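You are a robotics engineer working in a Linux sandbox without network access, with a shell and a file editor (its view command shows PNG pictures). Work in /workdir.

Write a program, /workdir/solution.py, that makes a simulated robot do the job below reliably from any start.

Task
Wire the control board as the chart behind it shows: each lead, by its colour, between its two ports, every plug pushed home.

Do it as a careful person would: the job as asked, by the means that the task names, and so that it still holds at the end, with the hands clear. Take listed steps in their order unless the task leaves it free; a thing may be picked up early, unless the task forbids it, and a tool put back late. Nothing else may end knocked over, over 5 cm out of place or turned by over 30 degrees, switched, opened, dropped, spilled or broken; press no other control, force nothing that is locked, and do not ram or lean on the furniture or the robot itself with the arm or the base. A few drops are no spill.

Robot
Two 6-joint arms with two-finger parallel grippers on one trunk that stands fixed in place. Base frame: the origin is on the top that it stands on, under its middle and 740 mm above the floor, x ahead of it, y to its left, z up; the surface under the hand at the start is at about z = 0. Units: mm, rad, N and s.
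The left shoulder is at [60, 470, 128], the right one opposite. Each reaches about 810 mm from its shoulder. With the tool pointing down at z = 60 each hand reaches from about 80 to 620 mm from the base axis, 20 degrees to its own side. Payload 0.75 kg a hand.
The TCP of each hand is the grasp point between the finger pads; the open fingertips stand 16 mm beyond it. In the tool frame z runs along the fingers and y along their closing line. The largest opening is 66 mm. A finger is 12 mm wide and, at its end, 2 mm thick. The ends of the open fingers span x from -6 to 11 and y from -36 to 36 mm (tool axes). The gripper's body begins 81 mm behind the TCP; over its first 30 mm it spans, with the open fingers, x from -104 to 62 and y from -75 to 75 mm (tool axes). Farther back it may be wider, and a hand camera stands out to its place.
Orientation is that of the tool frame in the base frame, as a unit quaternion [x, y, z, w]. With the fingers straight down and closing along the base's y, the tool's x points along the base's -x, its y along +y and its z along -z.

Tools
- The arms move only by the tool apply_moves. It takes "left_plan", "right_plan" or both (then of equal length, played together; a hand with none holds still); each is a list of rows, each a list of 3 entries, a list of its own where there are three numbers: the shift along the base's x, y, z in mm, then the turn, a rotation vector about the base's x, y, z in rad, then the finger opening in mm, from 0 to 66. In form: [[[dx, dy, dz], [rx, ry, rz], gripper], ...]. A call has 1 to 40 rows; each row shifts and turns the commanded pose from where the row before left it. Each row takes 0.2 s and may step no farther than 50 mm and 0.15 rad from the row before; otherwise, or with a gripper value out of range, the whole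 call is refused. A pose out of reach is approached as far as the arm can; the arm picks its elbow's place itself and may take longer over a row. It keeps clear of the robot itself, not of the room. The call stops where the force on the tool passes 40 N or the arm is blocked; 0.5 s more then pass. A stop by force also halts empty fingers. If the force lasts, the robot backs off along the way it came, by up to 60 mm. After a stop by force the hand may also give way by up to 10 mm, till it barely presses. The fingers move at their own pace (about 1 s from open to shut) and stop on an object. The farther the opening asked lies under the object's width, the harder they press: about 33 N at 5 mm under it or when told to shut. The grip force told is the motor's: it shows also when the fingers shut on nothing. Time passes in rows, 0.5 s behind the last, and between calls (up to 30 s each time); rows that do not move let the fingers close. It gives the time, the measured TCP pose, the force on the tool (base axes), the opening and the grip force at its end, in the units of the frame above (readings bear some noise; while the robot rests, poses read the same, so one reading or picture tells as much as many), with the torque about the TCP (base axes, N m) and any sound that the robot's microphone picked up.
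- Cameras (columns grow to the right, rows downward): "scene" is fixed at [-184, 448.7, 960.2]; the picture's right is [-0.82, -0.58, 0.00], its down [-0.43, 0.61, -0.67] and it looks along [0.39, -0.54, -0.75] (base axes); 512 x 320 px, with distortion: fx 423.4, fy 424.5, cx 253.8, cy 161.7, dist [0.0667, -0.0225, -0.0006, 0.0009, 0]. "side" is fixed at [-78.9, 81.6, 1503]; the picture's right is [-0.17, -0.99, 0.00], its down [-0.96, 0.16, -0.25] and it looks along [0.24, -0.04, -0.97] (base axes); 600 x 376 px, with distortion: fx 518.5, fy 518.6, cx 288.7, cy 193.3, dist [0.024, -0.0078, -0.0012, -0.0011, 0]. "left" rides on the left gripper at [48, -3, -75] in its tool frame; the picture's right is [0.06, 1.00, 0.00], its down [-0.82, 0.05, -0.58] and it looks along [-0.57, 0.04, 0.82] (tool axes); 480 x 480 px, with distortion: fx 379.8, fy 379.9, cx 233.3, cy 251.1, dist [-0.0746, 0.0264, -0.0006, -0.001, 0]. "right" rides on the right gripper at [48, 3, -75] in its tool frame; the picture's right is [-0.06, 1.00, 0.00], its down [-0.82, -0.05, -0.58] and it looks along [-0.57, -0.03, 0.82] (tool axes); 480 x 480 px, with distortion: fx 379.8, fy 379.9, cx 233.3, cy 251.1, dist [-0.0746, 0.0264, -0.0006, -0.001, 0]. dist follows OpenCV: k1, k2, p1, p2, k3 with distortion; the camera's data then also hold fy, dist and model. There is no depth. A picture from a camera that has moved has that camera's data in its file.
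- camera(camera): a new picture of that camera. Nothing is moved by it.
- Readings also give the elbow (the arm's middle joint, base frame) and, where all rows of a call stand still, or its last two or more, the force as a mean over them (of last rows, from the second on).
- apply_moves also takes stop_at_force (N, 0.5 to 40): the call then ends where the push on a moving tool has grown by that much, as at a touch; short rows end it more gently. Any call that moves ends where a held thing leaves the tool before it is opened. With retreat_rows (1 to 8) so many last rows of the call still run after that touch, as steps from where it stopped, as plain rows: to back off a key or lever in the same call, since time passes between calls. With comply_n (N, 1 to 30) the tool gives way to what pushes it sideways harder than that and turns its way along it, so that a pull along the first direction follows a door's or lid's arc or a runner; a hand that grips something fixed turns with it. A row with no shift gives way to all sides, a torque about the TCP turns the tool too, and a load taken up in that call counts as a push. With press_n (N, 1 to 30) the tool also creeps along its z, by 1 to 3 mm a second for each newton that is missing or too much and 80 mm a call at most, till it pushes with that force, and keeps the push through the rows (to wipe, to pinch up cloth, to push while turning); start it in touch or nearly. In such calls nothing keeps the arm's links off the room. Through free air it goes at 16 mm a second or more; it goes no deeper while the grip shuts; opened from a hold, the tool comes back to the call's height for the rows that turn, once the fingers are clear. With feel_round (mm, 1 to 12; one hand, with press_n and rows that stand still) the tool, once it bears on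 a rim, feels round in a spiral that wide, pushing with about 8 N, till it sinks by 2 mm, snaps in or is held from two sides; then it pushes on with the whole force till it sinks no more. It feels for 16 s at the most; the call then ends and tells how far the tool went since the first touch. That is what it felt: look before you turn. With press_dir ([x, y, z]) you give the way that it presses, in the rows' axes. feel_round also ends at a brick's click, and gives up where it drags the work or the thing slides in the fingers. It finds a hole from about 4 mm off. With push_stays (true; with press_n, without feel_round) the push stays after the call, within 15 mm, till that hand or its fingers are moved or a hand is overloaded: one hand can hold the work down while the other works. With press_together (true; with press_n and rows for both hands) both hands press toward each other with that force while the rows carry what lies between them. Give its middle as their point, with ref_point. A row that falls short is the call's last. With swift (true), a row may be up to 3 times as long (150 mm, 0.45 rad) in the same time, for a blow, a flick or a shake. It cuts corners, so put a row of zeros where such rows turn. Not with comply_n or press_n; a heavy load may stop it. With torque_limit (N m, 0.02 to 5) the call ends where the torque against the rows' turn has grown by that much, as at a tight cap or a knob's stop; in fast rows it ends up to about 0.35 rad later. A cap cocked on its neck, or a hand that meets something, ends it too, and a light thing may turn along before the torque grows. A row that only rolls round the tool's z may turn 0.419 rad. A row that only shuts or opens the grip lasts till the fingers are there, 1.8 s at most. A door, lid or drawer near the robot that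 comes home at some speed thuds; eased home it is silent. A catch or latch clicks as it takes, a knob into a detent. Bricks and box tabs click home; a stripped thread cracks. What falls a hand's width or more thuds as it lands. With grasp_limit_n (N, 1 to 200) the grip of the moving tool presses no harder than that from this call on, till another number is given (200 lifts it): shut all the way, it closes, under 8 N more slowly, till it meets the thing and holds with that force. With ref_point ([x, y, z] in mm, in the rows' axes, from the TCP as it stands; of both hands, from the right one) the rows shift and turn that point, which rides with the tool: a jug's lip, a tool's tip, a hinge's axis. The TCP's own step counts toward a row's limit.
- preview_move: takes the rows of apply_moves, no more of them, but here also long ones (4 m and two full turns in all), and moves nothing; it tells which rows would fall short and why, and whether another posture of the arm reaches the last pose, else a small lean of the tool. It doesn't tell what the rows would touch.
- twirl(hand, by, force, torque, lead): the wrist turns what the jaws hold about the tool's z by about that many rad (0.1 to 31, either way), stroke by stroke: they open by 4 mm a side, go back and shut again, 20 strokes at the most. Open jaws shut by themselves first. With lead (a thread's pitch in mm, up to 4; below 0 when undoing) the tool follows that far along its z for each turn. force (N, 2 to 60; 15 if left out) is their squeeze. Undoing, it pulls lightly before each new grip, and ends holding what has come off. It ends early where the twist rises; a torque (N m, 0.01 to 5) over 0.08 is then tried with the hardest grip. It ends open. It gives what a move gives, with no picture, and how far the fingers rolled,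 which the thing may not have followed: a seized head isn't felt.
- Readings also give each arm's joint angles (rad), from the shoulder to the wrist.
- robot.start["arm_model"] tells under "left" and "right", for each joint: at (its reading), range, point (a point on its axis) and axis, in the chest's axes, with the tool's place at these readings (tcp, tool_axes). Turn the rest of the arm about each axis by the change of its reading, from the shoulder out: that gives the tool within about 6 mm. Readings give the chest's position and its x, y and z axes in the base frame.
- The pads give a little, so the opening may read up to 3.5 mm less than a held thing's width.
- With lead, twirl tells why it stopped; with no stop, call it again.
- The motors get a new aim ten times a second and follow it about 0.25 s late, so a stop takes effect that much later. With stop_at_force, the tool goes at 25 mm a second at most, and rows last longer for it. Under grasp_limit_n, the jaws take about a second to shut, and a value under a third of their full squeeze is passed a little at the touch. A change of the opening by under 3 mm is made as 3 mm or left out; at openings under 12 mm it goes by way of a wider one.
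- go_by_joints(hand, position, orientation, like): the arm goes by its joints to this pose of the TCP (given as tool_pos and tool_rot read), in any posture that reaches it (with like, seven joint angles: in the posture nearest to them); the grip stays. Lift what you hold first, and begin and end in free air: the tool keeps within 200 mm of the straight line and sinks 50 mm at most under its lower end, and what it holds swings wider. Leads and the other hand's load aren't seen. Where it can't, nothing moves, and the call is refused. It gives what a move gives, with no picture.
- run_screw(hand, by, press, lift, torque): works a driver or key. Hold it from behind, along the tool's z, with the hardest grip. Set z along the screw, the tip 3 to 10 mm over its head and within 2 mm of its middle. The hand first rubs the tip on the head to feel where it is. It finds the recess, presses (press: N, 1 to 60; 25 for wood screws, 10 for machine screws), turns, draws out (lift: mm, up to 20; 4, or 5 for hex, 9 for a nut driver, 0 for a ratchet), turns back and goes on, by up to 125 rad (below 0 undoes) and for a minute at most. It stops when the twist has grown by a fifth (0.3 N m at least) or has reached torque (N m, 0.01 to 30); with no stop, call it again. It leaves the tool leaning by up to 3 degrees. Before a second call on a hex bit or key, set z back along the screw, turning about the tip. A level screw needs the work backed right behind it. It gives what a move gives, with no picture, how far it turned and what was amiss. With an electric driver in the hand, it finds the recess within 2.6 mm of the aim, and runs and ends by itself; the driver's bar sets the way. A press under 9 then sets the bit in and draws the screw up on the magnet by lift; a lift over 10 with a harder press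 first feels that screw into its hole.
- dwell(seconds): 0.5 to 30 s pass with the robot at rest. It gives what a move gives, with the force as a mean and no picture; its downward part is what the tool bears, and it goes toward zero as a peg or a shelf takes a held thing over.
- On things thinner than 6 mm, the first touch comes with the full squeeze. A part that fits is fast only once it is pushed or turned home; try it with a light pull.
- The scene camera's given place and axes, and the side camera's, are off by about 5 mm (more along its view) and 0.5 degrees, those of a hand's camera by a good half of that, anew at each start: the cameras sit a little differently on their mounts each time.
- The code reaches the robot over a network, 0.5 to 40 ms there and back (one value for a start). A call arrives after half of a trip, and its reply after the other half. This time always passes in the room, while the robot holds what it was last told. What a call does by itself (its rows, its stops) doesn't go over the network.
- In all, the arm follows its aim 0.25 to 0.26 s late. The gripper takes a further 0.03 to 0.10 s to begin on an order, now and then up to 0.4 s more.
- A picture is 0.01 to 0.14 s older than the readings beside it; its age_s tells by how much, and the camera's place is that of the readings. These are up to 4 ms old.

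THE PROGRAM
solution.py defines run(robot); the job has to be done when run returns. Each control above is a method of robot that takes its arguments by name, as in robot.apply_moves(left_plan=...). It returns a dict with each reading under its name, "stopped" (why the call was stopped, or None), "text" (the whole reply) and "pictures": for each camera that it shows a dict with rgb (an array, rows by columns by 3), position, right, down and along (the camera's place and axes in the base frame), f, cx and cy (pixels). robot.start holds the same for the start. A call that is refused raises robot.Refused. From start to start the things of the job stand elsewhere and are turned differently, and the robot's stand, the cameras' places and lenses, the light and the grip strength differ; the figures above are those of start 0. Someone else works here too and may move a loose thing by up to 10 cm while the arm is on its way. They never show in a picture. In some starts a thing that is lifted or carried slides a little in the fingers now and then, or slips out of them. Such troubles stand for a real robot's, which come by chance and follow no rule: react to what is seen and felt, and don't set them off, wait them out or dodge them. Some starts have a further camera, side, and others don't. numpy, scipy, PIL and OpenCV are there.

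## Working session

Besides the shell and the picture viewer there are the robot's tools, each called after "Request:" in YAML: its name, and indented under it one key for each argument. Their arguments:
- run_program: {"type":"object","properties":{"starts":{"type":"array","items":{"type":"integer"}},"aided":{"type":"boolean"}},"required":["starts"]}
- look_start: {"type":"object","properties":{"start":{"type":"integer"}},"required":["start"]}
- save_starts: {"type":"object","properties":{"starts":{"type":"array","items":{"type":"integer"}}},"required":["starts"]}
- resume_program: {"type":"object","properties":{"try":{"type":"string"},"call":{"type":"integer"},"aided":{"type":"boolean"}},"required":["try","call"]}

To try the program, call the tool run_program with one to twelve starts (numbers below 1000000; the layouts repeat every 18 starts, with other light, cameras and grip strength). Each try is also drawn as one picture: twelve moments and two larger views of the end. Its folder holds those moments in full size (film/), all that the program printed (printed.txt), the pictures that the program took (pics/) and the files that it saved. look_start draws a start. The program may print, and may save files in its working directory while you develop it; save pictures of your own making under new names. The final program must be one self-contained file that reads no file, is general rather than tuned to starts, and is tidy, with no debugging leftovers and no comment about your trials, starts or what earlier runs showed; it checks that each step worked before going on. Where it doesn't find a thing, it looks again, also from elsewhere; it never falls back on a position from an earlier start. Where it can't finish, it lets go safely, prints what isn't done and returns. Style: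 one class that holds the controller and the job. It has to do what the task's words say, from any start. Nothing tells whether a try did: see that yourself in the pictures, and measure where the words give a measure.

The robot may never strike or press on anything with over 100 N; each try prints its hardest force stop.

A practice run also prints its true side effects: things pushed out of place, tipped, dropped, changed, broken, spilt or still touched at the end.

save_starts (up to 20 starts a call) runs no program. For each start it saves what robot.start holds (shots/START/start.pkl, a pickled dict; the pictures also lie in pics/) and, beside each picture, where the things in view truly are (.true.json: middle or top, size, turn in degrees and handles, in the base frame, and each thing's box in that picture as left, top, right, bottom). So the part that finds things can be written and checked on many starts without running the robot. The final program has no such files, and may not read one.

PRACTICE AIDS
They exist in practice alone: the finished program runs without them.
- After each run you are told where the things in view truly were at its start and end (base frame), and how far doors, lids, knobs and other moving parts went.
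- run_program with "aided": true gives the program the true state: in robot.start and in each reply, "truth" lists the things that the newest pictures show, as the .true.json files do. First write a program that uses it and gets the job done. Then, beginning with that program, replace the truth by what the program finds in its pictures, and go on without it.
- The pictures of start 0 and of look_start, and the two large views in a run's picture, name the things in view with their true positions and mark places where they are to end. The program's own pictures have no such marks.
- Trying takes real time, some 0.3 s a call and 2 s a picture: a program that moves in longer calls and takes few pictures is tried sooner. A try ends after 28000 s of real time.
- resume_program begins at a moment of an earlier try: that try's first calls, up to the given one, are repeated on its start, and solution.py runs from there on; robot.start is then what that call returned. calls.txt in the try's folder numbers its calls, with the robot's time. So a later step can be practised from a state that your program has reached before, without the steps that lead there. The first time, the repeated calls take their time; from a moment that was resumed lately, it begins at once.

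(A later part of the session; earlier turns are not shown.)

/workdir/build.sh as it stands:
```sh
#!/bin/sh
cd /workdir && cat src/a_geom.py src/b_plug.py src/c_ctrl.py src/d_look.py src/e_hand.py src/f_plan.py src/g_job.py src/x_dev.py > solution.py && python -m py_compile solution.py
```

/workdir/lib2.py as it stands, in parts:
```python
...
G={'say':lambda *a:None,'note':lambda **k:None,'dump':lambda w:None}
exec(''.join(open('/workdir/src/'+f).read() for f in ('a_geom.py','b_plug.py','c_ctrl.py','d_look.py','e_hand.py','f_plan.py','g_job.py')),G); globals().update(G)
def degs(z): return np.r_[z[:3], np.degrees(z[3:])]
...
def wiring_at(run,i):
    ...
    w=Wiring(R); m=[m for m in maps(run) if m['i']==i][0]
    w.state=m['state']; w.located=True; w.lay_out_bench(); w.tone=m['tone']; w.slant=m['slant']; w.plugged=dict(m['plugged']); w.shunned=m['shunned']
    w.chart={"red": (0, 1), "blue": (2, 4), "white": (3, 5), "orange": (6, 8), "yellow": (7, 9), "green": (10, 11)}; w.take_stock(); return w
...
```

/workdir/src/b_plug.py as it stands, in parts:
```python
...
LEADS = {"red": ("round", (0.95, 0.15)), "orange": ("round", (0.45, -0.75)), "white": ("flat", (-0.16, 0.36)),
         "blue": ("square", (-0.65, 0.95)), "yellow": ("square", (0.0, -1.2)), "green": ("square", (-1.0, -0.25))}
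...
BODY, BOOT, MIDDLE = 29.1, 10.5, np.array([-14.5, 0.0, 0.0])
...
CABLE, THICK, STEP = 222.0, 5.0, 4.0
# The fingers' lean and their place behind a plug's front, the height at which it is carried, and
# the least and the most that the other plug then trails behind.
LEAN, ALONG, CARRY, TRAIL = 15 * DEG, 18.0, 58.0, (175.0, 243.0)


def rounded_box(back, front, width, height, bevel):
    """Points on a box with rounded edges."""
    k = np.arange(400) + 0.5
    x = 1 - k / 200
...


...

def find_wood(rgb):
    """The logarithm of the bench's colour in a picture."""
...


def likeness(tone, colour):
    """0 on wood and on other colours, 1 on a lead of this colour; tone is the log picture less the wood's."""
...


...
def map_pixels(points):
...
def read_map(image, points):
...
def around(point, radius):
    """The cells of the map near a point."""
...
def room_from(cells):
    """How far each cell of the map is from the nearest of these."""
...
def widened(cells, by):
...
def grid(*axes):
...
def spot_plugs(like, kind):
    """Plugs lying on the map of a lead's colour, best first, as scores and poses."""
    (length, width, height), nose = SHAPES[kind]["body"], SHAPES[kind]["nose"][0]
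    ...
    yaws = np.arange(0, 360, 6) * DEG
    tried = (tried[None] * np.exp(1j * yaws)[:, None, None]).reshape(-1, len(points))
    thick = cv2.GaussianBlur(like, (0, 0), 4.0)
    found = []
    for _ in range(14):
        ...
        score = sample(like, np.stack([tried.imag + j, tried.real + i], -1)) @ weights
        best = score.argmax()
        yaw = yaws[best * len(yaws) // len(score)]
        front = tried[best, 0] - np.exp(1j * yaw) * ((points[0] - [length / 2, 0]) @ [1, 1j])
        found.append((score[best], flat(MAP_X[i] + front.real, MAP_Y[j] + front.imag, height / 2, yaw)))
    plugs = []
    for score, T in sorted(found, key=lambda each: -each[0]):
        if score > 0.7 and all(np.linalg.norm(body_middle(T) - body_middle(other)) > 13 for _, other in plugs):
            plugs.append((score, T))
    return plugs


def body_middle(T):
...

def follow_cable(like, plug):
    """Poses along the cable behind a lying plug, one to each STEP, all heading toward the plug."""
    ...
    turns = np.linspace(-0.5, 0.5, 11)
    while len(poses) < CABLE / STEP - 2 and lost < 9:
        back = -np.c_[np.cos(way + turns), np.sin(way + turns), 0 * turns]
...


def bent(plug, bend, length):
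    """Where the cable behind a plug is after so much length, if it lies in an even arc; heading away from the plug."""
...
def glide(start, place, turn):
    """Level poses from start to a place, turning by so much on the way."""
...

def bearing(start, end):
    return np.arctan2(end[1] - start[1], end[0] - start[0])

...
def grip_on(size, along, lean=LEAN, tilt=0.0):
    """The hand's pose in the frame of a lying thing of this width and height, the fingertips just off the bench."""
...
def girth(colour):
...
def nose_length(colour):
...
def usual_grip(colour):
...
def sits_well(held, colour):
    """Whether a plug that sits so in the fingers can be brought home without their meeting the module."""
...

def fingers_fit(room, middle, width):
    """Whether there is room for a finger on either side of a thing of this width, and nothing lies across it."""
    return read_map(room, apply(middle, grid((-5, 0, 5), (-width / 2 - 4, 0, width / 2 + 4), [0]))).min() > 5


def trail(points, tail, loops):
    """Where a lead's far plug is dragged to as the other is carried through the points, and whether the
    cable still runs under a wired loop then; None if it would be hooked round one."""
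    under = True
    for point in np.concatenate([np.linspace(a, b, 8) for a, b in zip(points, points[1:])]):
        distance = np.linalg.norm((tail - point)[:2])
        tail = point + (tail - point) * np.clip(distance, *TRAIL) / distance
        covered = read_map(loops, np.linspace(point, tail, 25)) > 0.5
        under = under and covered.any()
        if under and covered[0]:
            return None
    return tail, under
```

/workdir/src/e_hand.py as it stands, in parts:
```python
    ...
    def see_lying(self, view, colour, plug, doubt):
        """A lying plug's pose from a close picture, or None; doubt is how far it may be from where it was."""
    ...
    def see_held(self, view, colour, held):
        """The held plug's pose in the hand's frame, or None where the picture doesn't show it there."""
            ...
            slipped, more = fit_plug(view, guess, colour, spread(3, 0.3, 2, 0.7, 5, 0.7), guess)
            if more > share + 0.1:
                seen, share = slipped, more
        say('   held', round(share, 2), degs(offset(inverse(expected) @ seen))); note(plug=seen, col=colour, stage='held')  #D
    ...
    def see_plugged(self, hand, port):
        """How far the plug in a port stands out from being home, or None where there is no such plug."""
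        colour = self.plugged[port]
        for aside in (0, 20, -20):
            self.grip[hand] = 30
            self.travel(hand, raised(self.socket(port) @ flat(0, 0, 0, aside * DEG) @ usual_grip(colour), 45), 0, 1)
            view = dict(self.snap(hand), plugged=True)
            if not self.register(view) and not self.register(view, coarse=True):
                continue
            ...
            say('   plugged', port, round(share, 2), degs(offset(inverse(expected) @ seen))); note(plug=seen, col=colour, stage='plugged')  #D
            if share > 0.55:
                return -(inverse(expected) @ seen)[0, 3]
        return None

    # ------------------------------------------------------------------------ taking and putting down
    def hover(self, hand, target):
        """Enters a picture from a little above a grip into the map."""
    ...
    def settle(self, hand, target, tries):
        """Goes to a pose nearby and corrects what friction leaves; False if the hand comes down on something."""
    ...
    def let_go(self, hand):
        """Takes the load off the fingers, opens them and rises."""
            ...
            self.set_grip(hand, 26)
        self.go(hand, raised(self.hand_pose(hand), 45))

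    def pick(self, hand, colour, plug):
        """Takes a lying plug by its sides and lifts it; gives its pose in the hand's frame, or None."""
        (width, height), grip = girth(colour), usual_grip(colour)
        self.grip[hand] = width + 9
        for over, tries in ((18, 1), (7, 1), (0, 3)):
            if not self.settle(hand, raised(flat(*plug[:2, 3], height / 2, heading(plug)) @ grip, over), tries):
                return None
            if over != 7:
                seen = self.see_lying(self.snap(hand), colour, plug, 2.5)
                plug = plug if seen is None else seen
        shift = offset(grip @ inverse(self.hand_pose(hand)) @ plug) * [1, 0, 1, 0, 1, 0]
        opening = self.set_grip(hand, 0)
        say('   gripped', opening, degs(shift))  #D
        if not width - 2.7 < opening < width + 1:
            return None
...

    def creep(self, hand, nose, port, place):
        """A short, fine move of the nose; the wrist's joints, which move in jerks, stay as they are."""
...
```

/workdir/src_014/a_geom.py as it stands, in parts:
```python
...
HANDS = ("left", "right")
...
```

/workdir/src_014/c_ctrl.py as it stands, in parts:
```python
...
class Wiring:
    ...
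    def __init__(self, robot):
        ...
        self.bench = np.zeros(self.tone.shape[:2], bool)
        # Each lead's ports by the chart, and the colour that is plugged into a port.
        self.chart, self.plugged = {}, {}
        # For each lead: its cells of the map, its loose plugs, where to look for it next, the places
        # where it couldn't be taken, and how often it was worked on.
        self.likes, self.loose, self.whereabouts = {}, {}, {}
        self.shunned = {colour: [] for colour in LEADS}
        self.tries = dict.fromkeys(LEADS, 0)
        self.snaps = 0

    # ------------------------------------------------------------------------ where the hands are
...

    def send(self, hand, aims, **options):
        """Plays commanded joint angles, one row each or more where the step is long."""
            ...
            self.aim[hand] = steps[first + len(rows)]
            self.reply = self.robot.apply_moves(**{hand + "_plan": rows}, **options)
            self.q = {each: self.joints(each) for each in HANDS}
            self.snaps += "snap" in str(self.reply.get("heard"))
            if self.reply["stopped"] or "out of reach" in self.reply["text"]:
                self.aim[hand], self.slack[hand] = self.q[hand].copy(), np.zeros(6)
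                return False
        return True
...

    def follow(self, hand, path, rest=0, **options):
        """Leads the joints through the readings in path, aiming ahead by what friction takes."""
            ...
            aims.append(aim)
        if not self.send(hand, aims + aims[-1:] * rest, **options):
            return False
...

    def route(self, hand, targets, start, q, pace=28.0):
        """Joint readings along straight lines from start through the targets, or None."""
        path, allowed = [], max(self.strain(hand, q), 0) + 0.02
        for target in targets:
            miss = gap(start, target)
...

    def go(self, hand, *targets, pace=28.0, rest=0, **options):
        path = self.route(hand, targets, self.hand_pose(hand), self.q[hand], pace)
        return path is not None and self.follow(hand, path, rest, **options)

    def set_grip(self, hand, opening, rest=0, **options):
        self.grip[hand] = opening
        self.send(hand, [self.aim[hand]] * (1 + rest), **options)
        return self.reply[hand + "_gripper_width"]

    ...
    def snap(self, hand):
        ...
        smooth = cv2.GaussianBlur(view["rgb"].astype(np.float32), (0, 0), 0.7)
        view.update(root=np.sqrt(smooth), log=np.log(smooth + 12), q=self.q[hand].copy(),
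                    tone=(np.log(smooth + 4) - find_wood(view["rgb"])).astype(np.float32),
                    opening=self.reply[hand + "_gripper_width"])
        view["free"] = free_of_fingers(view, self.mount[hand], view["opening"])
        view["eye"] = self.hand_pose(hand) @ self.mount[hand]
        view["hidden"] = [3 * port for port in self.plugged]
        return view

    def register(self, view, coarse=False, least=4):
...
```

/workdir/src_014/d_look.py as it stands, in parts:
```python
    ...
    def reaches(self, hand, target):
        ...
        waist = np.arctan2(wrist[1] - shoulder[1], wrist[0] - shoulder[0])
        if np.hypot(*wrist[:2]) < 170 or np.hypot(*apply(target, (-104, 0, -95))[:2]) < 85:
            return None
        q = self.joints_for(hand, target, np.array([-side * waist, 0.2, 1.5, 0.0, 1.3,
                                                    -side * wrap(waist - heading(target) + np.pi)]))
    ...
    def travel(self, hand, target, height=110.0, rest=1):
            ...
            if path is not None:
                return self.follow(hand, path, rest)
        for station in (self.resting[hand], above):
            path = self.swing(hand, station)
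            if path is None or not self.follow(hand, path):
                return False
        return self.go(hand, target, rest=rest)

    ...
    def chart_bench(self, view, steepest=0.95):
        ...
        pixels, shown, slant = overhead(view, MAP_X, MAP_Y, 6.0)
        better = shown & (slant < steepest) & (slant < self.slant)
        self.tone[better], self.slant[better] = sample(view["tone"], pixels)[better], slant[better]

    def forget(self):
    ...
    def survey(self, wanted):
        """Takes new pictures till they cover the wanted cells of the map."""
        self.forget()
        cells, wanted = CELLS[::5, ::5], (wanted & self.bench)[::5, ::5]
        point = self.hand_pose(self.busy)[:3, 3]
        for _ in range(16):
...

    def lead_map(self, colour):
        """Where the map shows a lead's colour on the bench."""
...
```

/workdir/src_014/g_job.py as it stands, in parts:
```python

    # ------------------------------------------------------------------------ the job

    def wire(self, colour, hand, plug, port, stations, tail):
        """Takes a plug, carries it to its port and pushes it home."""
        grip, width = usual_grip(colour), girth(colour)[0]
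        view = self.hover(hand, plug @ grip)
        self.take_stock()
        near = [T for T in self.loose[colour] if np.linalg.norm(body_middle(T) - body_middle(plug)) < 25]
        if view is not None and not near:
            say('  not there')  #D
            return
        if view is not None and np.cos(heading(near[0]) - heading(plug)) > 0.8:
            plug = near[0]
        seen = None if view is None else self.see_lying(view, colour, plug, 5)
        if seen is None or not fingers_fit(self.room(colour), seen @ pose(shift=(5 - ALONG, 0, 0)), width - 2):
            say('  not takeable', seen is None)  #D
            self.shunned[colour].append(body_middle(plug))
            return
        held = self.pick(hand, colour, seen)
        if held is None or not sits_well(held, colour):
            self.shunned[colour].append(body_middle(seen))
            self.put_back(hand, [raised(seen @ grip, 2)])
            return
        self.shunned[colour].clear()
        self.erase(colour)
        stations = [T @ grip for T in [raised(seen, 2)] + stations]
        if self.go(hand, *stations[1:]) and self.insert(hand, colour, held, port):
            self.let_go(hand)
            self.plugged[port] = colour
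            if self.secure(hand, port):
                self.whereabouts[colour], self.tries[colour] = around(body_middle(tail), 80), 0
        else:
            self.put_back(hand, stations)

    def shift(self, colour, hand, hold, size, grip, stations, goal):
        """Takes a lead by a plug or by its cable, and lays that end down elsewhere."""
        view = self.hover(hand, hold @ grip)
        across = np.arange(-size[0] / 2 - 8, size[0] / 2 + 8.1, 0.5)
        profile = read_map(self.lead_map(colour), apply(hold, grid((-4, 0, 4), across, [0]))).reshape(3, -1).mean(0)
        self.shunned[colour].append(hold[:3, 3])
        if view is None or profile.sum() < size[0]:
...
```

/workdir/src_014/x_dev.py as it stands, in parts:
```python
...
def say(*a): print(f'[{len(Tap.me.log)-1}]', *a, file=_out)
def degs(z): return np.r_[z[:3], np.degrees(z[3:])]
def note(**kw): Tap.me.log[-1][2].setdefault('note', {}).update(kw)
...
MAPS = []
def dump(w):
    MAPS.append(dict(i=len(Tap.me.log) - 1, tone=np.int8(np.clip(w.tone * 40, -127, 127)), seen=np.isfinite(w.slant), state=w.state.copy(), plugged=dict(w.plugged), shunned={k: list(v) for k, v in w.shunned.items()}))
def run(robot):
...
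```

```bash
cd /workdir && python - <<'P'
import re
def sub(f,a,b):
    s=open('src/'+f).read(); assert s.count(a)==1,(f,a,s.count(a)); open('src/'+f,'w').write(s.replace(a,b))
# ---- b_plug
s=open('src/b_plug.py').read(); i=s.index('def find_wood'); j=s.index('def likeness'); open('lib_wood.txt','w').write(s[i:j]); open('src/b_plug.py','w').write(s[:i]+s[j:])
sub('b_plug.py','''        best = score.argmax()
        yaw = yaws[best * len(yaws) // len(score)]
        front = tried[best, 0] - np.exp(1j * yaw) * ((points[0] - [length / 2, 0]) @ [1, 1j])
        found.append((score[best], flat(MAP_X[i] + front.real, MAP_Y[j] + front.imag, height / 2, yaw)))
    plugs = []
    for score, T in sorted(found, key=lambda each: -each[0]):
        if score > 0.7 and''','''        first = score.argmax()
        for best in (first, np.argmax(score * (np.cos(yaws - yaws[first]) < 0))):
            if score[best] > 0.5:
                front = tried[best, 0] - np.exp(1j * yaws[best]) * ((points[0] - [length / 2, 0]) @ [1, 1j])
                T = flat(MAP_X[i] + front.real, MAP_Y[j] + front.imag, height / 2, yaws[best])
                cable = sum(read_map(like, C[:3, 3])[0] for C in follow_cable(like, T, 64)[3:])
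                found.append((score[best] + 0.03 * cable, T))
    plugs = []
    for score, T in sorted(found, key=lambda each: -each[0]):
        if score > 0.85 and''')
sub('b_plug.py','''.reshape(-1, len(points))
    thick''','''.reshape(-1, len(points))
    yaws = np.repeat(yaws, len(tried) // len(yaws))
    thick''')
sub('b_plug.py','def follow_cable(like, plug):','def follow_cable(like, plug, length=CABLE - 8):')
sub('b_plug.py','len(poses) < CABLE / STEP - 2 and','len(poses) < length / STEP and')
sub('b_plug.py','''def fingers_fit(room, middle, width):
    """Whether there is room for a finger on either side of a thing of this width, and nothing lies across it."""
    return read_map(room, apply(middle, grid((-5, 0, 5), (-width / 2 - 4, 0, width / 2 + 4), [0]))).min() > 5
''','''def finger_room(room, hand, width):
    """The least room at and between the fingertips of a hand that is open round a thing of this width."""
    return read_map(room, apply(hand, grid((1, 6, 11), (-width / 2 - 4, 0, width / 2 + 4), [16]))).min()


def slewed(plug, angle):
    """A lying plug's pose after fingers that come askew by an angle have turned it straight."""
    return plug @ flat(5 - ALONG, 0, 0, angle) @ pose(shift=(ALONG - 5, 0, 0))
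''')
# ---- c_ctrl
sub('c_ctrl.py','''        # Each lead's ports by the chart, and the colour that is plugged into a port.
        self.chart, self.plugged = {}, {}
        # For each lead: its cells of the map, its loose plugs, where to look for it next, the places
        # where it couldn't be taken, and how often it was worked on.
        self.likes, self.loose, self.whereabouts = {}, {}, {}
        self.shunned = {colour: [] for colour in LEADS}
        self.tries = dict.fromkeys(LEADS, 0)
        self.snaps = 0
''','''        self.stale = self.bench.copy()
        # Each lead's ports by the chart, the colour that is in a port, and the ports that were pushed home.
        self.chart, self.plugged, self.latched = {}, {}, set()
        # For each lead: its cells of the map, its loose plugs, and the steps that were tried on it.
        self.likes, self.loose, self.tried = {}, {}, {colour: [] for colour in LEADS}
        self.snaps = 0
''')
sub('c_ctrl.py','''            self.snaps += "snap" in str(self.reply.get("heard"))
''','''            self.snaps += "snap" in str(self.reply.get("heard"))
            if "pop" in str(self.reply.get("heard")):
                self.latched.clear()
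''')
sub('c_ctrl.py','''    def route(self, hand, targets, start, q, pace=28.0):
        """Joint readings along straight lines from start through the targets, or None."""
        path, allowed = [], max(self.strain(hand, q), 0) + 0.02
''','''    def route(self, hand, targets, start, q, pace=28.0, leeway=0.02):
        """Joint readings along straight lines from start through the targets, or None."""
        path, allowed = [], max(self.strain(hand, q) + 0.02, leeway)
''')
sub('c_ctrl.py','''    def go(self, hand, *targets, pace=28.0, rest=0, **options):
        path = self.route(hand, targets, self.hand_pose(hand), self.q[hand], pace)
        return path is not None and self.follow(hand, path, rest, **options)

    def set_grip(self, hand, opening, rest=0, **options):
        self.grip[hand] = opening
        self.send(hand, [self.aim[hand]] * (1 + rest), **options)
''','''    def go(self, hand, *targets, pace=28.0, rest=0, leeway=0.07):
        path = self.route(hand, targets, self.hand_pose(hand), self.q[hand], pace, leeway)
        say('   no route') if path is None else 0  #D
        return path is not None and self.follow(hand, path, rest)

    def rise(self, hand, height):
        """Lifts the hand straight up to a height, unless it is there."""
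        start = self.hand_pose(hand)
        return start[2, 3] > height - 5 or self.go(hand, raised(start, height - start[2, 3]), leeway=0.4)

    def set_grip(self, hand, opening):
        self.grip[hand] = opening
        self.send(hand, [self.aim[hand]])
''')
sub('c_ctrl.py','def send(self, hand, aims, **options):','def send(self, hand, aims):')
sub('c_ctrl.py','rows}, **options)','rows})')
sub('c_ctrl.py','def follow(self, hand, path, rest=0, **options):','def follow(self, hand, path, rest=0):')
sub('c_ctrl.py','aims[-1:] * rest, **options)','aims[-1:] * rest)')
sub('c_ctrl.py','''        view.update(root=np.sqrt(smooth), log=np.log(smooth + 12), q=self.q[hand].copy(),
                    tone=(np.log(smooth + 4) - find_wood(view["rgb"])).astype(np.float32),
                    opening=self.reply[hand + "_gripper_width"])
        view["free"] = free_of_fingers(view, self.mount[hand], view["opening"])
        view["eye"] = self.hand_pose(hand) @ self.mount[hand]
        view["hidden"] = [3 * port for port in self.plugged]
        return view
''','''        view.update(root=np.sqrt(smooth), log=np.log(smooth + 12), tone=np.log(smooth + 4), q=self.q[hand].copy(),
                    opening=self.reply[hand + "_gripper_width"], eye=self.hand_pose(hand) @ self.mount[hand],
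                    hidden=[3 * port for port in self.plugged])
        view["free"] = free_of_fingers(view, self.mount[hand], view["opening"])
        pixels, shown, slant = overhead(view, MAP_X[::5], MAP_Y[::5], 0.0)
        shown &= self.bench[::5, ::5]
        wood = sample(view["tone"], pixels)[shown][np.argsort(slant[shown])[:600]]
        view["tone"] -= np.median(wood, 0) if len(wood) > 50 else np.log(np.float32(WOOD))
        return view
''')
# ---- d_look
sub('d_look.py','''        if np.hypot(*wrist[:2]) < 170 or np.hypot(*apply(target, (-104, 0, -95))[:2]) < 85:
            return None
''','''        body = apply(target, grid((-104, -20, 62), (-75, 0, 75), [-95]))[:, :2]
        if np.hypot(*wrist[:2]) < 170 or np.hypot(*body[1]) < 85 or np.hypot(*(body - shoulder[:2]).T).min() < 75:
            return None
''')
sub('d_look.py','''                return self.follow(hand, path, rest)
        for station in (self.resting[hand], above):
            path = self.swing(hand, station)
            if path is None or not self.follow(hand, path):
                return False
''','''                return self.follow(hand, path, rest)
        for station in (self.resting[hand], above):
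            path = self.swing(hand, station) if self.rise(hand, 90) else None
            if path is None or not self.follow(hand, path):
                return False
''')
sub('d_look.py','''        better = shown & (slant < steepest) & (slant < self.slant)
        self.tone[better], self.slant[better] = sample(view["tone"], pixels)[better], slant[better]
''','''        tone = sample(view["tone"], pixels)
        coarse = np.uint8(np.clip(tone[::4, ::4] * (shown & self.bench)[::4, ::4, None] * 80 + 128.5, 0, 255))
        tone -= (cv2.resize(cv2.medianBlur(coarse, 15), shown.shape[::-1]) - np.float32(128)) / 80
        better = shown & (slant < steepest) & (slant < self.slant)
        self.tone[better], self.slant[better] = tone[better], slant[better]
''')
sub('d_look.py','''        """Takes new pictures till they cover the wanted cells of the map."""
        self.forget()
        cells, wanted = CELLS[::5, ::5], (wanted & self.bench)[::5, ::5]
''','''        """Takes new pictures till they cover the wanted cells of the map, and those that are stale."""
        self.forget()
        self.tone[self.stale] = 0
        cells, wanted = CELLS[::5, ::5], ((wanted | self.stale) & self.bench)[::5, ::5]
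        self.stale[:] = False
''')
s=open('src/d_look.py').read(); i=s.index('    def lead_map'); open('src/d_look.py','w').write(s[:i].rstrip('\n')+'\n')
P
grep -n "find_wood" *.py src/*.py | cut -c1-100
```

```text
lib2.py:15:    g=cv2.GaussianBlur(v['rgb'].astype(np.float32),(0,0),.7); v['root']=np.sqrt(g); v['lo
solution.py:473:def find_wood(rgb):
solution.py:906:                    tone=(np.log(smooth + 4) - find_wood(view["rgb"])).astype(np.flo
```

```bash
cd /workdir && python - <<'P'
def sub(f,a,b):
    s=open('src/'+f).read(); assert s.count(a)==1,(f,a,s.count(a)); open('src/'+f,'w').write(s.replace(a,b))
sub('e_hand.py','''            if more > share + 0.1:
''','''            slip = offset(inverse(expected) @ slipped)
            if more > share + 0.1 + 0.02 * np.linalg.norm(slip[:3]) + 0.01 * abs(slip[4]) / DEG:
''')
sub('e_hand.py','''        colour = self.plugged[port]
        for aside in (0, 20, -20):
            self.grip[hand] = 30
            self.travel(hand, raised(self.socket(port) @ flat(0, 0, 0, aside * DEG) @ usual_grip(colour), 45), 0, 1)
            view = dict(self.snap(hand), plugged=True)
''','''        colour, best = self.plugged[port], (0.25, None)
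        for aside in (0, 20, -20):
            self.grip[hand] = 30
            target = raised(self.socket(port) @ flat(0, 0, 0, aside * DEG) @ usual_grip(colour), 45)
            if not self.travel(hand, target, height=0):
                continue
            view = dict(self.snap(hand), plugged=True)
''')
sub('e_hand.py','''            if share > 0.55:
                return -(inverse(expected) @ seen)[0, 3]
        return None
''','''            if share > best[0]:
                best = (share, -(inverse(expected) @ seen)[0, 3])
            if share > 0.45:
                break
        return best[1]
''')
sub('e_hand.py','''        self.go(hand, raised(self.hand_pose(hand), 45))

    def pick(self, hand, colour, plug):
        """Takes a lying plug by its sides and lifts it; gives its pose in the hand's frame, or None."""
        (width, height), grip = girth(colour), usual_grip(colour)
        self.grip[hand] = width + 9
        for over, tries in ((18, 1), (7, 1), (0, 3)):
            if not self.settle(hand, raised(flat(*plug[:2, 3], height / 2, heading(plug)) @ grip, over), tries):
                return None
''','''        self.rise(hand, 80)

    def pick(self, hand, colour, plug, slew):
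        """Takes a lying plug by its sides and lifts it; gives its pose in the hand's frame, or None."""
        (width, height), grip = girth(colour), usual_grip(colour)
        self.grip[hand] = width + 9 + 15 * abs(slew)
        for over, tries in ((18, 1), (7, 1), (0, 3)):
            level = slewed(flat(*plug[:2, 3], height / 2, heading(plug)), slew)
            if not self.settle(hand, raised(level @ grip, over), tries):
                return None
''')
sub('e_hand.py','''@ inverse(self.hand_pose(hand)) @ plug) * [1, 0, 1, 0, 1, 0]
        opening = self.set_grip(hand, 0)
        say('   gripped', opening, degs(shift))  #D
''','''@ inverse(self.hand_pose(hand)) @ slewed(plug, slew)) * [1, 0, 1, 0, 1, 0]
        opening = self.set_grip(hand, 0)
        say('   gripped', opening, degs(shift), round(slew / DEG))  #D
        if width - 0.5 < opening < width + 6:
            self.set_grip(hand, opening + 4)
            opening = self.set_grip(hand, 0)
            say('   gripped', opening)  #D
''')
s=open('src/e_hand.py').read(); i=s.index('    def creep(')
s=s[:i]+'''    def line_up(self, hand, nose, port, place):
        """Short, fine moves of the nose till it is at the mouth; the wrist's joints, which move in jerks, stay as they are."""
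        at, J = self.nose_place(hand, nose, port)
        for out, gain in ((2.5, 1.0),) + ((0.3, 0.7),) * 7:
            way = (place - at - [out, 0, 0]) * gain
            way[0] = max(way[0], -1.5)
            self.follow(hand, [self.q[hand] + np.r_[np.linalg.solve(J[:, :3], way), 0, 0, 0]], rest=1)
            at, J = self.nose_place(hand, nose, port)
            say('   crept', 0, at - place)  #D
            if at[0] > -1.3 and np.abs(at - place)[1:].max() < 0.8:
                break

    def push(self, hand, nose, port, length, place):
        """Pushes the nose along the port's axis with a growing force, till it snaps home or proves to be on the face.

        Gives how deep it went.
        """
        unloaded, lag = self.aim[hand] - self.slack[hand] - self.q[hand], self.slack[hand][:3]
        wrist, lift, snaps = self.aim[hand][3:], 0.0, self.snaps
        at, J = self.nose_place(hand, nose, port)
        for force in range(4, 29, 4):
            lift += 0.5 * (place[2] - at[2]) * (force > 4)
            way = np.clip(length + 0.7 - at[0], 0.5, 2.5), (place[1] - at[1]) * (at[0] < -0.8), place[2] - at[2] + lift
            aim = np.r_[self.q[hand][:3] + unloaded[:3] + lag + np.linalg.solve(J[:, :3], way), wrist]
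            aim += J[0] / 1000 * force / STIFFNESS
            free = self.send(hand, [(self.aim[hand] + aim) / 2, aim, aim])
            at, J = self.nose_place(hand, nose, port)
            say('   push', force, at, self.reply[hand + '_force'])  #D
            if free:
                self.slack[hand] = aim - self.q[hand] - unloaded
            if self.snaps > snaps:
                self.latched.add(port)
                return length
            if at[0] < 4 and np.abs(at - place)[1:].max() > 2.3:
                return 0
            if not free or (force >= 8 and at[0] < min(force / 4 - 1.2, 3)) or at[0] > length + 3:
                break
        return at[0]

    def insert(self, hand, colour, held, port):
        """Brings the held plug into a port; False if it sits badly in the fingers or finds no way in."""
        length = nose_length(colour)
        for aside, up in ((0, 0), (0, 0), (0, 0.9), (0, -0.9), (1, 0), (-1, 0), (0, 1.8), (0, -1.8)):
            if not self.go(hand, self.socket(port, length + 35, 5) @ inverse(held), pace=15, rest=1) and not self.holds(hand):
                return False
            view = self.snap(hand)
            marks = self.register(view) or self.register(view, coarse=True)
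            held = self.see_held(view, colour, held)
            if held is None or not sits_well(held, colour):
                return False
            if not marks or not all(self.go(hand, self.socket(port, length + out) @ inverse(held), pace=10, rest=rest)
                                    for out, rest in ((20, 0), (11, 1))):
                continue
            marks = self.register(self.snap(hand))
            say('   marks', marks)  #D
            nose, place = apply(held, (length, 0, 0)), np.array([0, aside, up])
            self.line_up(hand, nose, port, place)
            if self.push(hand, nose, port, length, place) > 3:
                return True
            self.go(hand, self.socket(port, length + 8) @ inverse(held), pace=12)
        return False

    def secure(self, hand, port):
        """Looks whether the plug in a port is home; if not, or if it wasn't heard to latch, pushes it on."""
        colour = self.plugged[port]
        grip, length = grip_on(girth(colour), ALONG + 2), nose_length(colour)
        for tries_left in (3, 2, 1, 0):
            out = self.see_plugged(hand, port)
            if out is None:
                del self.plugged[port]
                self.latched.discard(port)
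                self.stale |= around(self.socket(port, 80)[:3, 3], 100)
                return False
            home = out < 0.8 and port in self.latched
            if home or not tries_left:
                return home
            self.grip[hand] = girth(colour)[0] + 9
            if all(self.settle(hand, raised(self.socket(port, out) @ grip, over), 2) for over in (18, 0)):
                nose = apply(inverse(self.hand_pose(hand)) @ self.socket(port, out), (length, 0, 0))
                self.set_grip(hand, 0)
                if self.push(hand, nose, port, length, np.zeros(3)) > length - 0.5:
                    self.latched.add(port)
            self.let_go(hand)
'''
open('src/e_hand.py','w').write(s)

open('src/f_plan.py','w').write('''
    # ------------------------------------------------------------------------ taking stock

    def free_ports(self, colour):
        return [port for port in self.chart[colour] if port not in self.plugged]

    def take_stock(self):
        """Reads the leads and their loose plugs off the map."""
        field = self.bench & self.strip(450, 500)
        self.likes = {colour: (likeness(self.tone, colour) * field).astype(np.float32) for colour in LEADS}
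        self.likes["white"] *= ~widened(self.likes["blue"] > 0.5, 2.5)
        for colour, ports in self.chart.items():
            ends, self.loose[colour] = [self.socket(port) for port in ports if port in self.plugged], []
            for plug in spot_plugs(self.likes[colour], LEADS[colour][0]) if len(ends) < 2 else []:
                if not ends or (len(ends) == 1 and 50 < distance(plug, ends[0]) < CABLE + 2 * BODY + 25):
                    ends.append(plug)
                    self.loose[colour].append(plug)

    def extent(self, colour):
        """The cells of the map that a lead with a loose plug covers, and those next to them."""
        labels = cv2.connectedComponents(np.uint8(widened(self.likes[colour] > 0.4, 10)))[1]
        own = [labels[around(body_middle(plug), 3)].max() for plug in self.loose[colour]]
        return widened(np.isin(labels, own) & (labels > 0), 10)

    def look_for(self, colour):
        """Looks where a lead should be, and ever farther round that, till all its loose plugs are found."""
        near = self.extent(colour) & ~self.stale
        for wanted in (near, widened(near | self.extent(colour) | self.stale, 110), self.strip(400, 480)):
            self.survey(wanted)
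            self.take_stock()
            if len(self.loose[colour]) == len(self.free_ports(colour)):
                break

    def loops(self):
        """The cells of the map that the wired leads hang over or enclose."""
        cells = np.zeros(self.bench.shape, np.float32)
        for colour, ports in self.chart.items():
            if not self.free_ports(colour):
                left, right = (PORTS[port][0] for port in ports)
                radius, depth = max((left - right) / 2 + 10, 48), 168 - 0.37 * (left - right)
                ends = map_pixels(apply(self.board(), [(x, (left + right) / 2, 0) for x in (0, radius - depth)]))
                cv2.line(cells, *np.int32(ends).tolist(), 1.0, int(2 * radius))
        return cells

    def other_leads(self, colour):
        """The cells of the map that are taken by all but this lead."""
        cells = np.max([like for each, like in self.likes.items() if each != colour], 0) > 0.45
        cells &= ~widened(self.likes[colour] > 0.5, 1.5)
        for each, plugs in self.loose.items():
            for plug in plugs:
                nose = apply(plug, (nose_length(each) / 2, 0, 0))
                cells = cells & ~around(nose, 10) if each == colour else cells | around(nose, 6)
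        return cells

    def room(self, colour):
        """How far each cell of the map is from all that is in the way of this lead."""
        return room_from(self.other_leads(colour) | ~(self.bench & self.strip(450, 500)))

    def urgency(self, colour):
        """Lowest for the lead to go on with: one half wired, else one that lies on top and near the board."""
        if len(self.free_ports(colour)) == 1 or not self.loose[colour]:
            return 0
        cable = np.array([T[:3, 3] for plug in self.loose[colour] for T in [plug] + follow_cable(self.likes[colour], plug)])
        others = [self.likes[each] for each in self.chart if each != colour and self.free_ports(each)]
        above = np.max([read_map(like, cable) for like in others], 0) > 0.5 if others else False
        covered = np.sum(above & (read_map(self.likes[colour], cable) < 0.4))
        return 40 * min(covered, 3) - np.mean(apply(inverse(self.board()), cable)[:, 0])

    # ------------------------------------------------------------------------ planning

    def clear_of_board(self, target, width):
        """Whether fingers that open round a thing of this width stay off the modules and the plugs in them."""
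        hand = inverse(self.board()) @ target
        flare = apply(hand, grid((-16, 20), np.array([-1, 1]) * (width / 2 + 29.5), [-32]))
        x, y, _ = apply(hand, grid((-8, 4, 16), np.linspace(-1, 1, 7) * (width / 2 + 18), [-12])).T
        return (np.all((flare[:, 0] < -1) | (np.abs(flare[:, 1]) > BOARD_END))
                and not any(np.any((x > -BODY - BOOT) & (np.abs(y - PORTS[port][0]) < 9)) for port in self.plugged))

    def may_lie(self, T):
        """Whether a place is on the open bench before the board."""
        x, y, _ = apply(inverse(self.board()), T[:3, 3])
        return x < -50 and abs(y) < BOARD_END + 40 and T[0, 3] > 70 and self.bench[around(T[:3, 3], 15)].all()

    def can_turn(self, hand, start, end, turn):
        """Whether the arm reaches two poses, and its wrist can turn from one to the other by about so much."""
        first = self.reaches(hand, start)
        last = None if first is None else self.reaches(hand, end)
        if last is None or min(first[2], last[2]) < 0.75:
            return False
        return abs((last[5] - last[0] - first[5] + first[0]) * (1 if hand == "left" else -1) - turn) < np.pi

    def feasible(self, hand, poses):
        """Whether the arm can come down to the first of these poses, go through them all and rise again."""
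        poses = [raised(poses[0], 50), *poses, raised(poses[-1], 50)]
        q = self.reaches(hand, poses[0])
        return q is not None and self.route(hand, poses[1:], poses[0], q, 60) is not None

    def other_end(self, colour, plug):
        """The pose of a lead's other plug, and its port if it is plugged in."""
        for port in self.chart[colour]:
            if port in self.plugged:
                return self.socket(port), port
        others = [other for other in self.loose[colour] if other is not plug]
        return others[0] if others else bent(plug, 0, CABLE + BODY), None

    def turn_home(self, plug, other, port, taken):
        """The turn that points a plug at its port without winding up the cable; taken is the other plug's port."""
        way = wrap(bearing(other[:3, 3], plug[:3, 3]) - self.state[3])
        if taken is not None:
            way = wrap(way - np.pi) + (np.pi if port < taken else -np.pi)
        return -way - wrap(heading(plug) - self.state[3] - way)

    def carriers(self, colour, plug, port, turn):
        """The hands that can take a lying plug and bring it to a port, each with the least slew that it needs."""
        grip, found = usual_grip(colour), []
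        for hand in HANDS:
            if self.reaches(hand, self.socket(port) @ grip) is None:
                continue
            for slew in np.array([0, 12, 24]) * np.sign(turn) * DEG:
                target = slewed(plug, slew) @ grip
                if (self.clear_of_board(target, girth(colour)[0])
                        and self.can_turn(hand, target, self.socket(port) @ grip, turn - slew)):
                    found.append((hand, slew))
                    break
        return found

    def awkwardness(self, colour, plug, other, taken, ports, room, loops, weight=1):
        """What speaks against leaving a loose plug in a place; weight is that of its lying badly for the hands."""
        body = apply(plug, [(0, 0, 0), MIDDLE, (-BODY, 0, 0)])
        cost = 1.5 * max(30 - read_map(room, body).min(), 0) + 50 * read_map(loops, body).max()
        turns = {port: self.turn_home(plug, other, port, taken) for port in ports}
        slews = [abs(slew) for port in ports for _, slew in self.carriers(colour, plug, port, turns[port])]
        return cost + 12 * min(map(abs, turns.values())) + weight * min(slews + [50 * DEG]) / DEG + 60 * (not self.may_lie(plug))

    def hindrance(self, colour, room, target, width, kind):
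        """What speaks against a grip: too little room for the fingers, and that it was tried before."""
        clearance = finger_room(room, target, width)
        repeats = sum(each == kind and distance(target, before) < 12 for each, before in self.tried[colour])
        return np.inf if clearance < 2.5 else 40 * max(6 - clearance, 0) + (60 if kind == "shift" else 120) * repeats

    def wirings(self, colour, room, loops):
        """Ways to bring a loose plug to a port, as costs and the arguments of wire()."""
        grip, free = usual_grip(colour), self.free_ports(colour)
        for plug, port in itertools.product(self.loose[colour], free):
            other, taken = self.other_end(colour, plug)
            turn = self.turn_home(plug, other, port, taken)
            hands = self.carriers(colour, plug, port, turn)
            start = np.r_[plug[:2, 3], CARRY]
            end = self.socket(port, nose_length(colour) + 35, CARRY - PORT_Z)[:3, 3]
            aside = apply(inverse(self.board()), start)[1]
            tugs = [apply(self.board(), (x, np.clip(aside + y, -340, 340), CARRY))
                    for x in (-200, -290) for y in (-150, -75, 0, 75, 150)] if taken is None else []
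            for stops in [[]] + [[tug] for tug in tugs if self.bench[around(tug, 2)].any()] if hands else []:
                points = np.array([start, *stops, end])
                cost = 0.04 * np.linalg.norm(np.diff(points, axis=0), axis=1).sum()
                if taken is None:
                    dragged = trail([*points, self.socket(port, 40)[:3, 3]], body_middle(other), loops)
                    root = self.socket(port, 50)[:3, 3]
                    way = self.state[3] + np.pi + np.clip(wrap(bearing(root, dragged[0]) - self.state[3] - np.pi), -1.55, 1.55)
                    length = max(np.linalg.norm((dragged[0] - root)[:2]), TRAIL[0])
                    tail = flat(*root[:2], plug[2, 3], way) @ pose(shift=(length, 0, 0) - MIDDLE)
                    crossed = np.sin(bearing(other[:3, 3], start) - self.state[3]) * (1 if port == free[1] else -1)
                    cost += 60 * dragged[1] + 300 * dragged[2] + 120 * max(crossed, 0)
                    cost += self.awkwardness(colour, tail, self.socket(port), port, [sum(free) - port], room, loops)
                else:
                    tail = other
                    cost += 60 * read_map(loops, start)[0] + 12 * abs(turn)
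                for hand, slew in hands:
                    stations = [flat(*start, heading(plug) + slew)]
                    stations += [T for stop in stops for T in glide(stations[0], stop, 0)]
                    stations += glide(stations[-1], end, turn - slew)
                    stretch = np.linalg.norm(self.arm[hand]["point"][0][:2] - points[[0, -1], :2], axis=1) @ (0.02, 0.05)
                    extra = self.hindrance(colour, room, slewed(plug, slew) @ grip, girth(colour)[0], hand)
                    yield cost + stretch + extra + abs(slew) / DEG, (colour, hand, plug, slew, port, stations, tail)

    def shifts(self, colour, room, loops):
        """Ways to lay a loose plug in a better place, by its body or its cable, as costs and the arguments of shift()."""
        for plug in self.loose[colour]:
            other, taken = self.other_end(colour, plug)
            holds = [(BODY / 2, plug @ pose(shift=MIDDLE), girth(colour))]
            holds += [(BODY + STEP * (k + 1), T, (THICK, THICK))
                      for k, T in enumerate(follow_cable(self.likes[colour], plug, 160)) if k >= 5 and k % 3 == 2]
            grips = []
            for (back, hold, size), flip, tilt in itertools.product(holds, (0, np.pi), (0, 20, -20)):
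                grip = flat(0, 0, 0, flip) @ grip_on(size, 5, LEAN, tilt * DEG)
                cost = self.hindrance(colour, room, hold @ grip, size[0], "shift") + abs(tilt) + flip
                cost += 0.4 * back + 1.5 * max(back - 110, 0) + 150 * read_map(loops, hold[:3, 3])[0]
                if cost < np.inf and read_map(self.likes[colour], hold[:3, 3])[0] > 0.4 and self.clear_of_board(hold @ grip, size[0]):
                    grips += [(cost, back, hold, size, grip, hand) for hand in HANDS if self.reaches(hand, hold @ grip) is not None]
            for back in list(dict.fromkeys(each[1] for each in sorted(grips, key=lambda each: each[0])))[:5]:
                ways = [each for each in grips if each[1] == back]
                hold = ways[0][2]
                for bend, twist in itertools.product(np.arange(-120, 121, 20) * DEG, np.array([0, 35, -35]) * DEG):
                    place = bent(other, bend, (CABLE + BODY - back) * (0.9 if twist else 0.96))
                    place = flat(*place[:2, 3], hold[2, 3], heading(place) + twist)
                    goal = place @ inverse(hold) @ plug
                    change = np.linalg.norm(gap(plug, goal) * [1, 1, 1, 70, 70, 70])
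                    if change < 35 or not self.may_lie(place) or not self.may_lie(goal):
                        continue
                    cost = 0.05 * change + 15 * abs(twist) + 8 * abs(bend) + 60 * read_map(loops, place[:3, 3])[0]
                    cost += self.awkwardness(colour, goal, other, taken, self.free_ports(colour), room, loops, 4 if back < BODY else 1.5)
                    stations = [raised(hold, LIFT)]
                    stations += glide(stations[0], raised(place, LIFT)[:3, 3], wrap(heading(place) - heading(hold)))
                    for extra, _, _, size, grip, hand in ways:
                        yield cost + extra, (colour, hand, hold, size, grip, stations, goal)

    def can_wire(self, colour, hand, plug, slew, port, stations, _):
        path = [slewed(plug, slew), *stations, self.socket(port, 40), self.socket(port)]
        return self.feasible(hand, [T @ usual_grip(colour) for T in path])

    def can_shift(self, _, hand, hold, size, grip, stations, __):
        place = raised(stations[-1], -LIFT)
        return (self.clear_of_board(place @ grip, size[0])
                and self.can_turn(hand, hold @ grip, place @ grip, wrap(heading(place) - heading(hold)))
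                and self.feasible(hand, [T @ grip for T in [hold, *stations, place]]))

    def cheapest(self, ways, possible):
        """The cheapest of the ways that the arms can go, as its cost and arguments."""
        ways = sorted((way for way in ways if way[0] < np.inf), key=lambda way: way[0])
        return next((way for way in ways if possible(*way[1])), (np.inf, None))
''')
sub('b_plug.py','''plugs.append((score, T))
    return plugs''','''plugs.append(T)
    return plugs''')
sub('b_plug.py','for _, other in plugs):','for other in plugs):')
sub('b_plug.py','best first, as scores and poses."""','best first."""')
sub('b_plug.py','''def bearing(start, end):''','''def distance(A, B):
    return np.linalg.norm(A[:2, 3] - B[:2, 3])


def bearing(start, end):''')
s=open('src/b_plug.py').read(); i=s.index('def trail(')
s=s[:i]+'''def trail(points, tail, loops):
    """Where a lead's far plug is dragged to as the other is carried through the points, whether the
    cable still runs under a wired loop then, and whether it is hooked round one on the way."""
    under, hooked = True, False
    for point in np.concatenate([np.linspace(a, b, 8) for a, b in zip(points, points[1:])]):
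        length = np.linalg.norm((tail - point)[:2])
        tail = point + (tail - point) * np.clip(length, *TRAIL) / length
        covered = read_map(loops, np.linspace(point, tail, 25)) > 0.5
        under = under and covered.any()
        hooked = hooked or (under and covered[0])
    return tail, under, hooked
'''
s=s.replace('''# The fingers' lean and their place behind a plug's front, the height at which it is carried, and
# the least and the most that the other plug then trails behind.
LEAN, ALONG, CARRY, TRAIL = 15 * DEG, 18.0, 58.0, (175.0, 243.0)''','''# The fingers' lean and their place behind a plug's front, the height at which it is carried, the
# least and the most that the other plug then trails behind, and how far a lead is lifted to shift it.
LEAN, ALONG, CARRY, TRAIL, LIFT = 15 * DEG, 18.0, 58.0, (175.0, 243.0), 42.0''')
open('src/b_plug.py','w').write(s)

open('src/g_job.py','w').write('''
    # ------------------------------------------------------------------------ the job

    def wire(self, colour, hand, plug, slew, port, stations, tail):
        """Takes a plug, carries it to its port and pushes it home."""
        grip = usual_grip(colour)
        self.tried[colour].append((hand, slewed(plug, slew) @ grip))
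        view = self.hover(hand, slewed(plug, slew) @ grip)
        if view is None:
            return
        self.take_stock()
        plug = next((T for T in self.loose[colour] if distance(T, plug) < 25 and T[:, 0] @ plug[:, 0] > 0.9), plug)
        seen = self.see_lying(view, colour, plug, 5)
        if seen is None or finger_room(self.room(colour), slewed(seen, slew) @ grip, girth(colour)[0]) < 2.5:
            say('  not takeable', seen is None)  #D
            return
        held = self.pick(hand, colour, seen, slew)
        stations = [T @ grip for T in [raised(slewed(seen, slew), 2), *stations]]
        if held is None or not sits_well(held, colour):
            self.put_back(hand, stations[:1])
            return
        self.stale |= self.extent(colour)
        if self.go(hand, *stations[1:]) and self.insert(hand, colour, held, port):
            self.let_go(hand)
            self.plugged[port] = colour
            self.stale |= around(body_middle(tail), 60) | around(self.socket(port, 90)[:3, 3], 40)
            self.secure(hand, port)
        else:
            self.put_back(hand, stations)

    def shift(self, colour, hand, hold, size, grip, stations, goal):
        """Takes a lead by a plug or by its cable, and lays that end down elsewhere."""
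        self.tried[colour].append(("shift", hold @ grip))
        if self.hover(hand, hold @ grip) is None:
            return
        self.take_stock()
        across = np.arange(-size[0] / 2 - 8, size[0] / 2 + 8.1, 0.5)
        profile = read_map(self.likes[colour], apply(hold, grid((-4, 0, 4), across, [0]))).reshape(3, -1).mean(0)
        target = hold @ pose(shift=(0, profile @ across / max(profile.sum(), 1), 0)) @ grip
        if profile.sum() < size[0] or finger_room(self.room(colour), target, size[0]) < 2.5:
            say('  no cable', profile.sum())  #D
            return
        self.grip[hand] = size[0] + 9
        if all(self.settle(hand, raised(target, over), tries) for over, tries in ((18, 1), (7, 1), (0, 3))):
            opening = self.set_grip(hand, 0)
            say('  pinched', opening)  #D
            if opening < size[0] + 2:
                self.stale |= self.extent(colour) | around(goal[:3, 3], 60)
                stations = [T @ grip for T in stations]
                if not self.go(hand, *stations, pace=18):
                    self.put_back(hand, [raised(target, 3), *stations])
                    return
                for over in (15, 1.5 if size[0] > THICK else 6):
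                    self.settle(hand, raised(stations[-1], over - LIFT), 1)
        self.let_go(hand)

    def advance(self, colour):
        """One step on with a lead: a plug into its port if that can well be done, else into a better place."""
        self.look_for(colour)
        room, loops = self.room(colour), self.loops()
        say('LEAD', colour, [degs(offset(inverse(self.board()) @ T))[[0, 1, 5]] for T in self.loose[colour]], 't', self.reply['t']); dump(self)  #D
        cost, wiring = self.cheapest(self.wirings(colour, room, loops), self.can_wire)
        if cost > DETOUR + 30:
            other_cost, shifting = self.cheapest(self.shifts(colour, room, loops), self.can_shift)
            if other_cost + DETOUR < cost:
                say(' SHIFT', round(other_cost), shifting[1], shifting[3][0], cost, apply(inverse(self.board()), [shifting[2][:3, 3], shifting[5][-1][:3, 3], shifting[6][:3, 3]])[:, :2].ravel(), np.degrees(heading(shifting[6])))  #D
                self.shift(*shifting)
                return
        if wiring:
            say(' WIRE', round(cost), wiring[1], wiring[4], round(wiring[3] / DEG), apply(inverse(self.board()), [T[:3, 3] for T in [wiring[2]] + wiring[5][4:-4] + [wiring[6]]])[:, :2].ravel())  #D
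            self.wire(*wiring)
        else: say(' NO WAY')  #D

    def wire_all(self):
        """Works on each open lead in turn, till it is wired or has had its share of steps."""
        waiting = [colour for colour in self.chart if self.free_ports(colour)]
        while waiting:
            self.survey(self.stale)
            self.take_stock()
            for colour in waiting:
                if not self.loose[colour]:
                    self.look_for(colour)
            say('ORDER', {c: round(self.urgency(c)) for c in waiting})  #D
            colour = min(waiting, key=self.urgency)
            waiting.remove(colour)
            for _ in range(8):
                if self.free_ports(colour):
                    self.advance(colour)

    def check_all(self):
        """Looks at each plug once more and pushes home what has come loose; gives the leads that aren't done."""
        home = set()
        for port in sorted(self.plugged):
            hand = self.nearer_hand(self.socket(port)[:3, 3])
            if self.travel(hand, raised(self.socket(port) @ usual_grip(self.plugged[port]), 45), 90, 0) and self.secure(hand, port):
                home.add(port)
        return [colour for colour, ports in self.chart.items() if not set(ports) <= home & self.latched]

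    def prepare(self):
        """Finds the board, calibrates the arms and reads the chart; gives what went wrong, if anything."""
        for hand in HANDS:
            self.park(hand)
        first = self.find_board()
        if first is None:
            return "the board wasn't found"
        for hand in (first, HANDS[first == "left"]):
            if not self.calibrate(hand) and not self.calibrate(hand):
                return f"the {hand} hand's camera couldn't make out the board"
            chart_pictures(self, hand)  #D
        self.lay_out_bench()
        self.chart = {"red": (0, 1), "blue": (2, 4), "white": (3, 5), "orange": (6, 8), "yellow": (7, 9), "green": (10, 11)}
        return None

    def run(self):
        trouble = self.prepare()
        if trouble is None:
            self.survey(self.strip(330, 420))
            for _ in range(3):
                self.wire_all()
                undone = self.check_all()
                if not undone:
                    break
            else:
                trouble = "leads not wired or not home: " + ", ".join(undone)
        for hand in (self.busy, HANDS[self.busy == "left"]):
            self.let_go(hand)
            self.park(hand)
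        print("All leads are wired." if trouble is None else "Not done: " + trouble)
''')
sub('b_plug.py','''

def rounded_box''','''# What the planner charges for shifting a lead before wiring it.
DETOUR = 170.0


def rounded_box''')
sub('x_dev.py','''def dump(w):''','''def chart_pictures(w, hand):
    side = 1 if hand == 'left' else -1
    sheet = w.board() @ pose((0, 25 * DEG, 0), (109, 0, 0))
    point = apply(sheet, (0, side * 120, 225))
    for yaw, lean in ((15, 40), (25, 35), (35, 30), (5, 30), (35, 20)):
        target = w.viewpoint(hand, point, 380, w.state[3] - side * yaw * DEG, lean * DEG, 150)
        if w.reaches(hand, target) is not None and w.travel(hand, target, rest=2):
            w.snap(hand); say('chart', hand, yaw, lean); note(stage='chart'); break
def dump(w):''')
sub('x_dev.py',"shunned={k: list(v) for k, v in w.shunned.items()}","tried={k: list(v) for k, v in w.tried.items()}")
P
sed -i "s/w.shunned=m\['shunned'\]/w.tried=m.get('tried',w.tried)/" lib2.py
python - <<'P'
s=open('/workdir/lib2.py').read()
s=s.replace("def degs(z)",open('/workdir/lib_wood.txt').read()+"def degs(z)",1); open('/workdir/lib2.py','w').write(s)
P
grep -n "distance" src/[a-g]_*.py | cut -c1-130; ./build.sh && python - <<'P'
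from t_plan import *
for k in (0,1,3,5,9,11,2):
    f,w,m=make(k); s=f'{k} {w.state[:2]}'
    sheet = w.board() @ pose((0, 25 * DEG, 0), (109, 0, 0))
    for hand in HANDS:
        side = 1 if hand == 'left' else -1
        point = apply(sheet, (0, side * 120, 225))
        for yaw, lean in ((15, 40), (25, 35), (35, 30), (5, 30), (35, 20)):
            target = w.viewpoint(hand, point, 380, w.state[3] - side * yaw * DEG, lean * DEG, 150)
            q=w.reaches(hand,target)
            if q is not None: s+=f' | {hand} {yaw} {lean} {target[:3,3].round()} {q}'; break
        else: s+=f' | {hand} none'
    print(s)
P
```

```text
src/a_geom.py:301:        distance = np.linalg.norm(sight)
src/a_geom.py:302:        if sight @ np.cross(up, left) * view["f"] < 0.45 * distance ** 2 or index in view.get("hidden", ()):
src/b_plug.py:176:    return cv2.distanceTransform((~cells).astype(np.uint8), cv2.DIST_L2, 5)
src/b_plug.py:257:def distance(A, B):
src/d_look.py:54:    def viewpoint(self, hand, point, distance, yaw, lean, row=110):
src/d_look.py:57:        ahead = apply(self.mount[hand], distance * sight / np.linalg.norm(sight))
src/d_look.py:98:            for aside, distance, yaw, lean in stage:
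src/d_look.py:100:                target = self.viewpoint(hand, point, distance, self.state[3] + yaw * DEG, lean * DEG, 230)
src/d_look.py:125:    def overlook(self, point, distance=330.0):
src/d_look.py:131:                    target = self.viewpoint(hand, (*point[:2], 0), distance, yaw, lean * DEG, row)
src/f_plan.py:15:                if not ends or (len(ends) == 1 and 50 < distance(plug, ends[0]) < CABLE + 2 * BODY + 25):
src/f_plan.py:138:        repeats = sum(each == kind and distance(target, before) < 12 for each, before in self.tried[colour])
src/g_job.py:12:        plug = next((T for T in self.loose[colour] if distance(T, plug) < 25 and T[:, 0] @ plug[:, 0] > 0.9), plug
0 [ 423.25 -187.46] | left none | right 15 40 [ 391. -366.  365.] [ 0.33 -0.42  1.68 -0.04  1.19  0.06]
1 [364.97   8.71] | left 15 40 [331. 186. 365.] [ 1.04 -0.19  1.48 -0.48  1.34  0.76] | right 15 40 [ 331. -171.  364.] [ 1.07 -0.14  1.43 -0.5   1.36  0.79]
3 [ 419.64 -146.17] | left none | right 15 40 [ 384. -325.  365.] [ 0.52 -0.38  1.65 -0.18  1.2   0.27]
5 [ 366.64 -140.07] | left 15 40 [336.  38. 365.] [ 1.2   0.32  0.82 -0.54  1.54  0.81] | right 15 40 [ 330. -319.  364.] [ 0.69 -0.51  1.75 -0.29  1.27  0.43]
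9 [374.36  10.95] | left 15 40 [341. 188. 364.] [ 1.   -0.18  1.47 -0.46  1.32  0.72] | right 15 40 [ 339. -167.  364.] [ 1.05 -0.12  1.41 -0.49  1.35  0.78]
11 [417.68   4.17] | left 15 40 [386. 183. 365.] [ 0.89 -0.08  1.36 -0.39  1.28  0.61] | right 15 40 [ 380. -173.  364.] [ 0.93 -0.06  1.34 -0.44  1.32  0.68]
2 [423.76 -37.39] | left 15 40 [390. 141. 364.] [ 0.96  0.05  1.21 -0.44  1.34  0.68] | right 15 40 [ 390. -215.  365.] [ 0.82 -0.15  1.43 -0.37  1.26  0.57]
```

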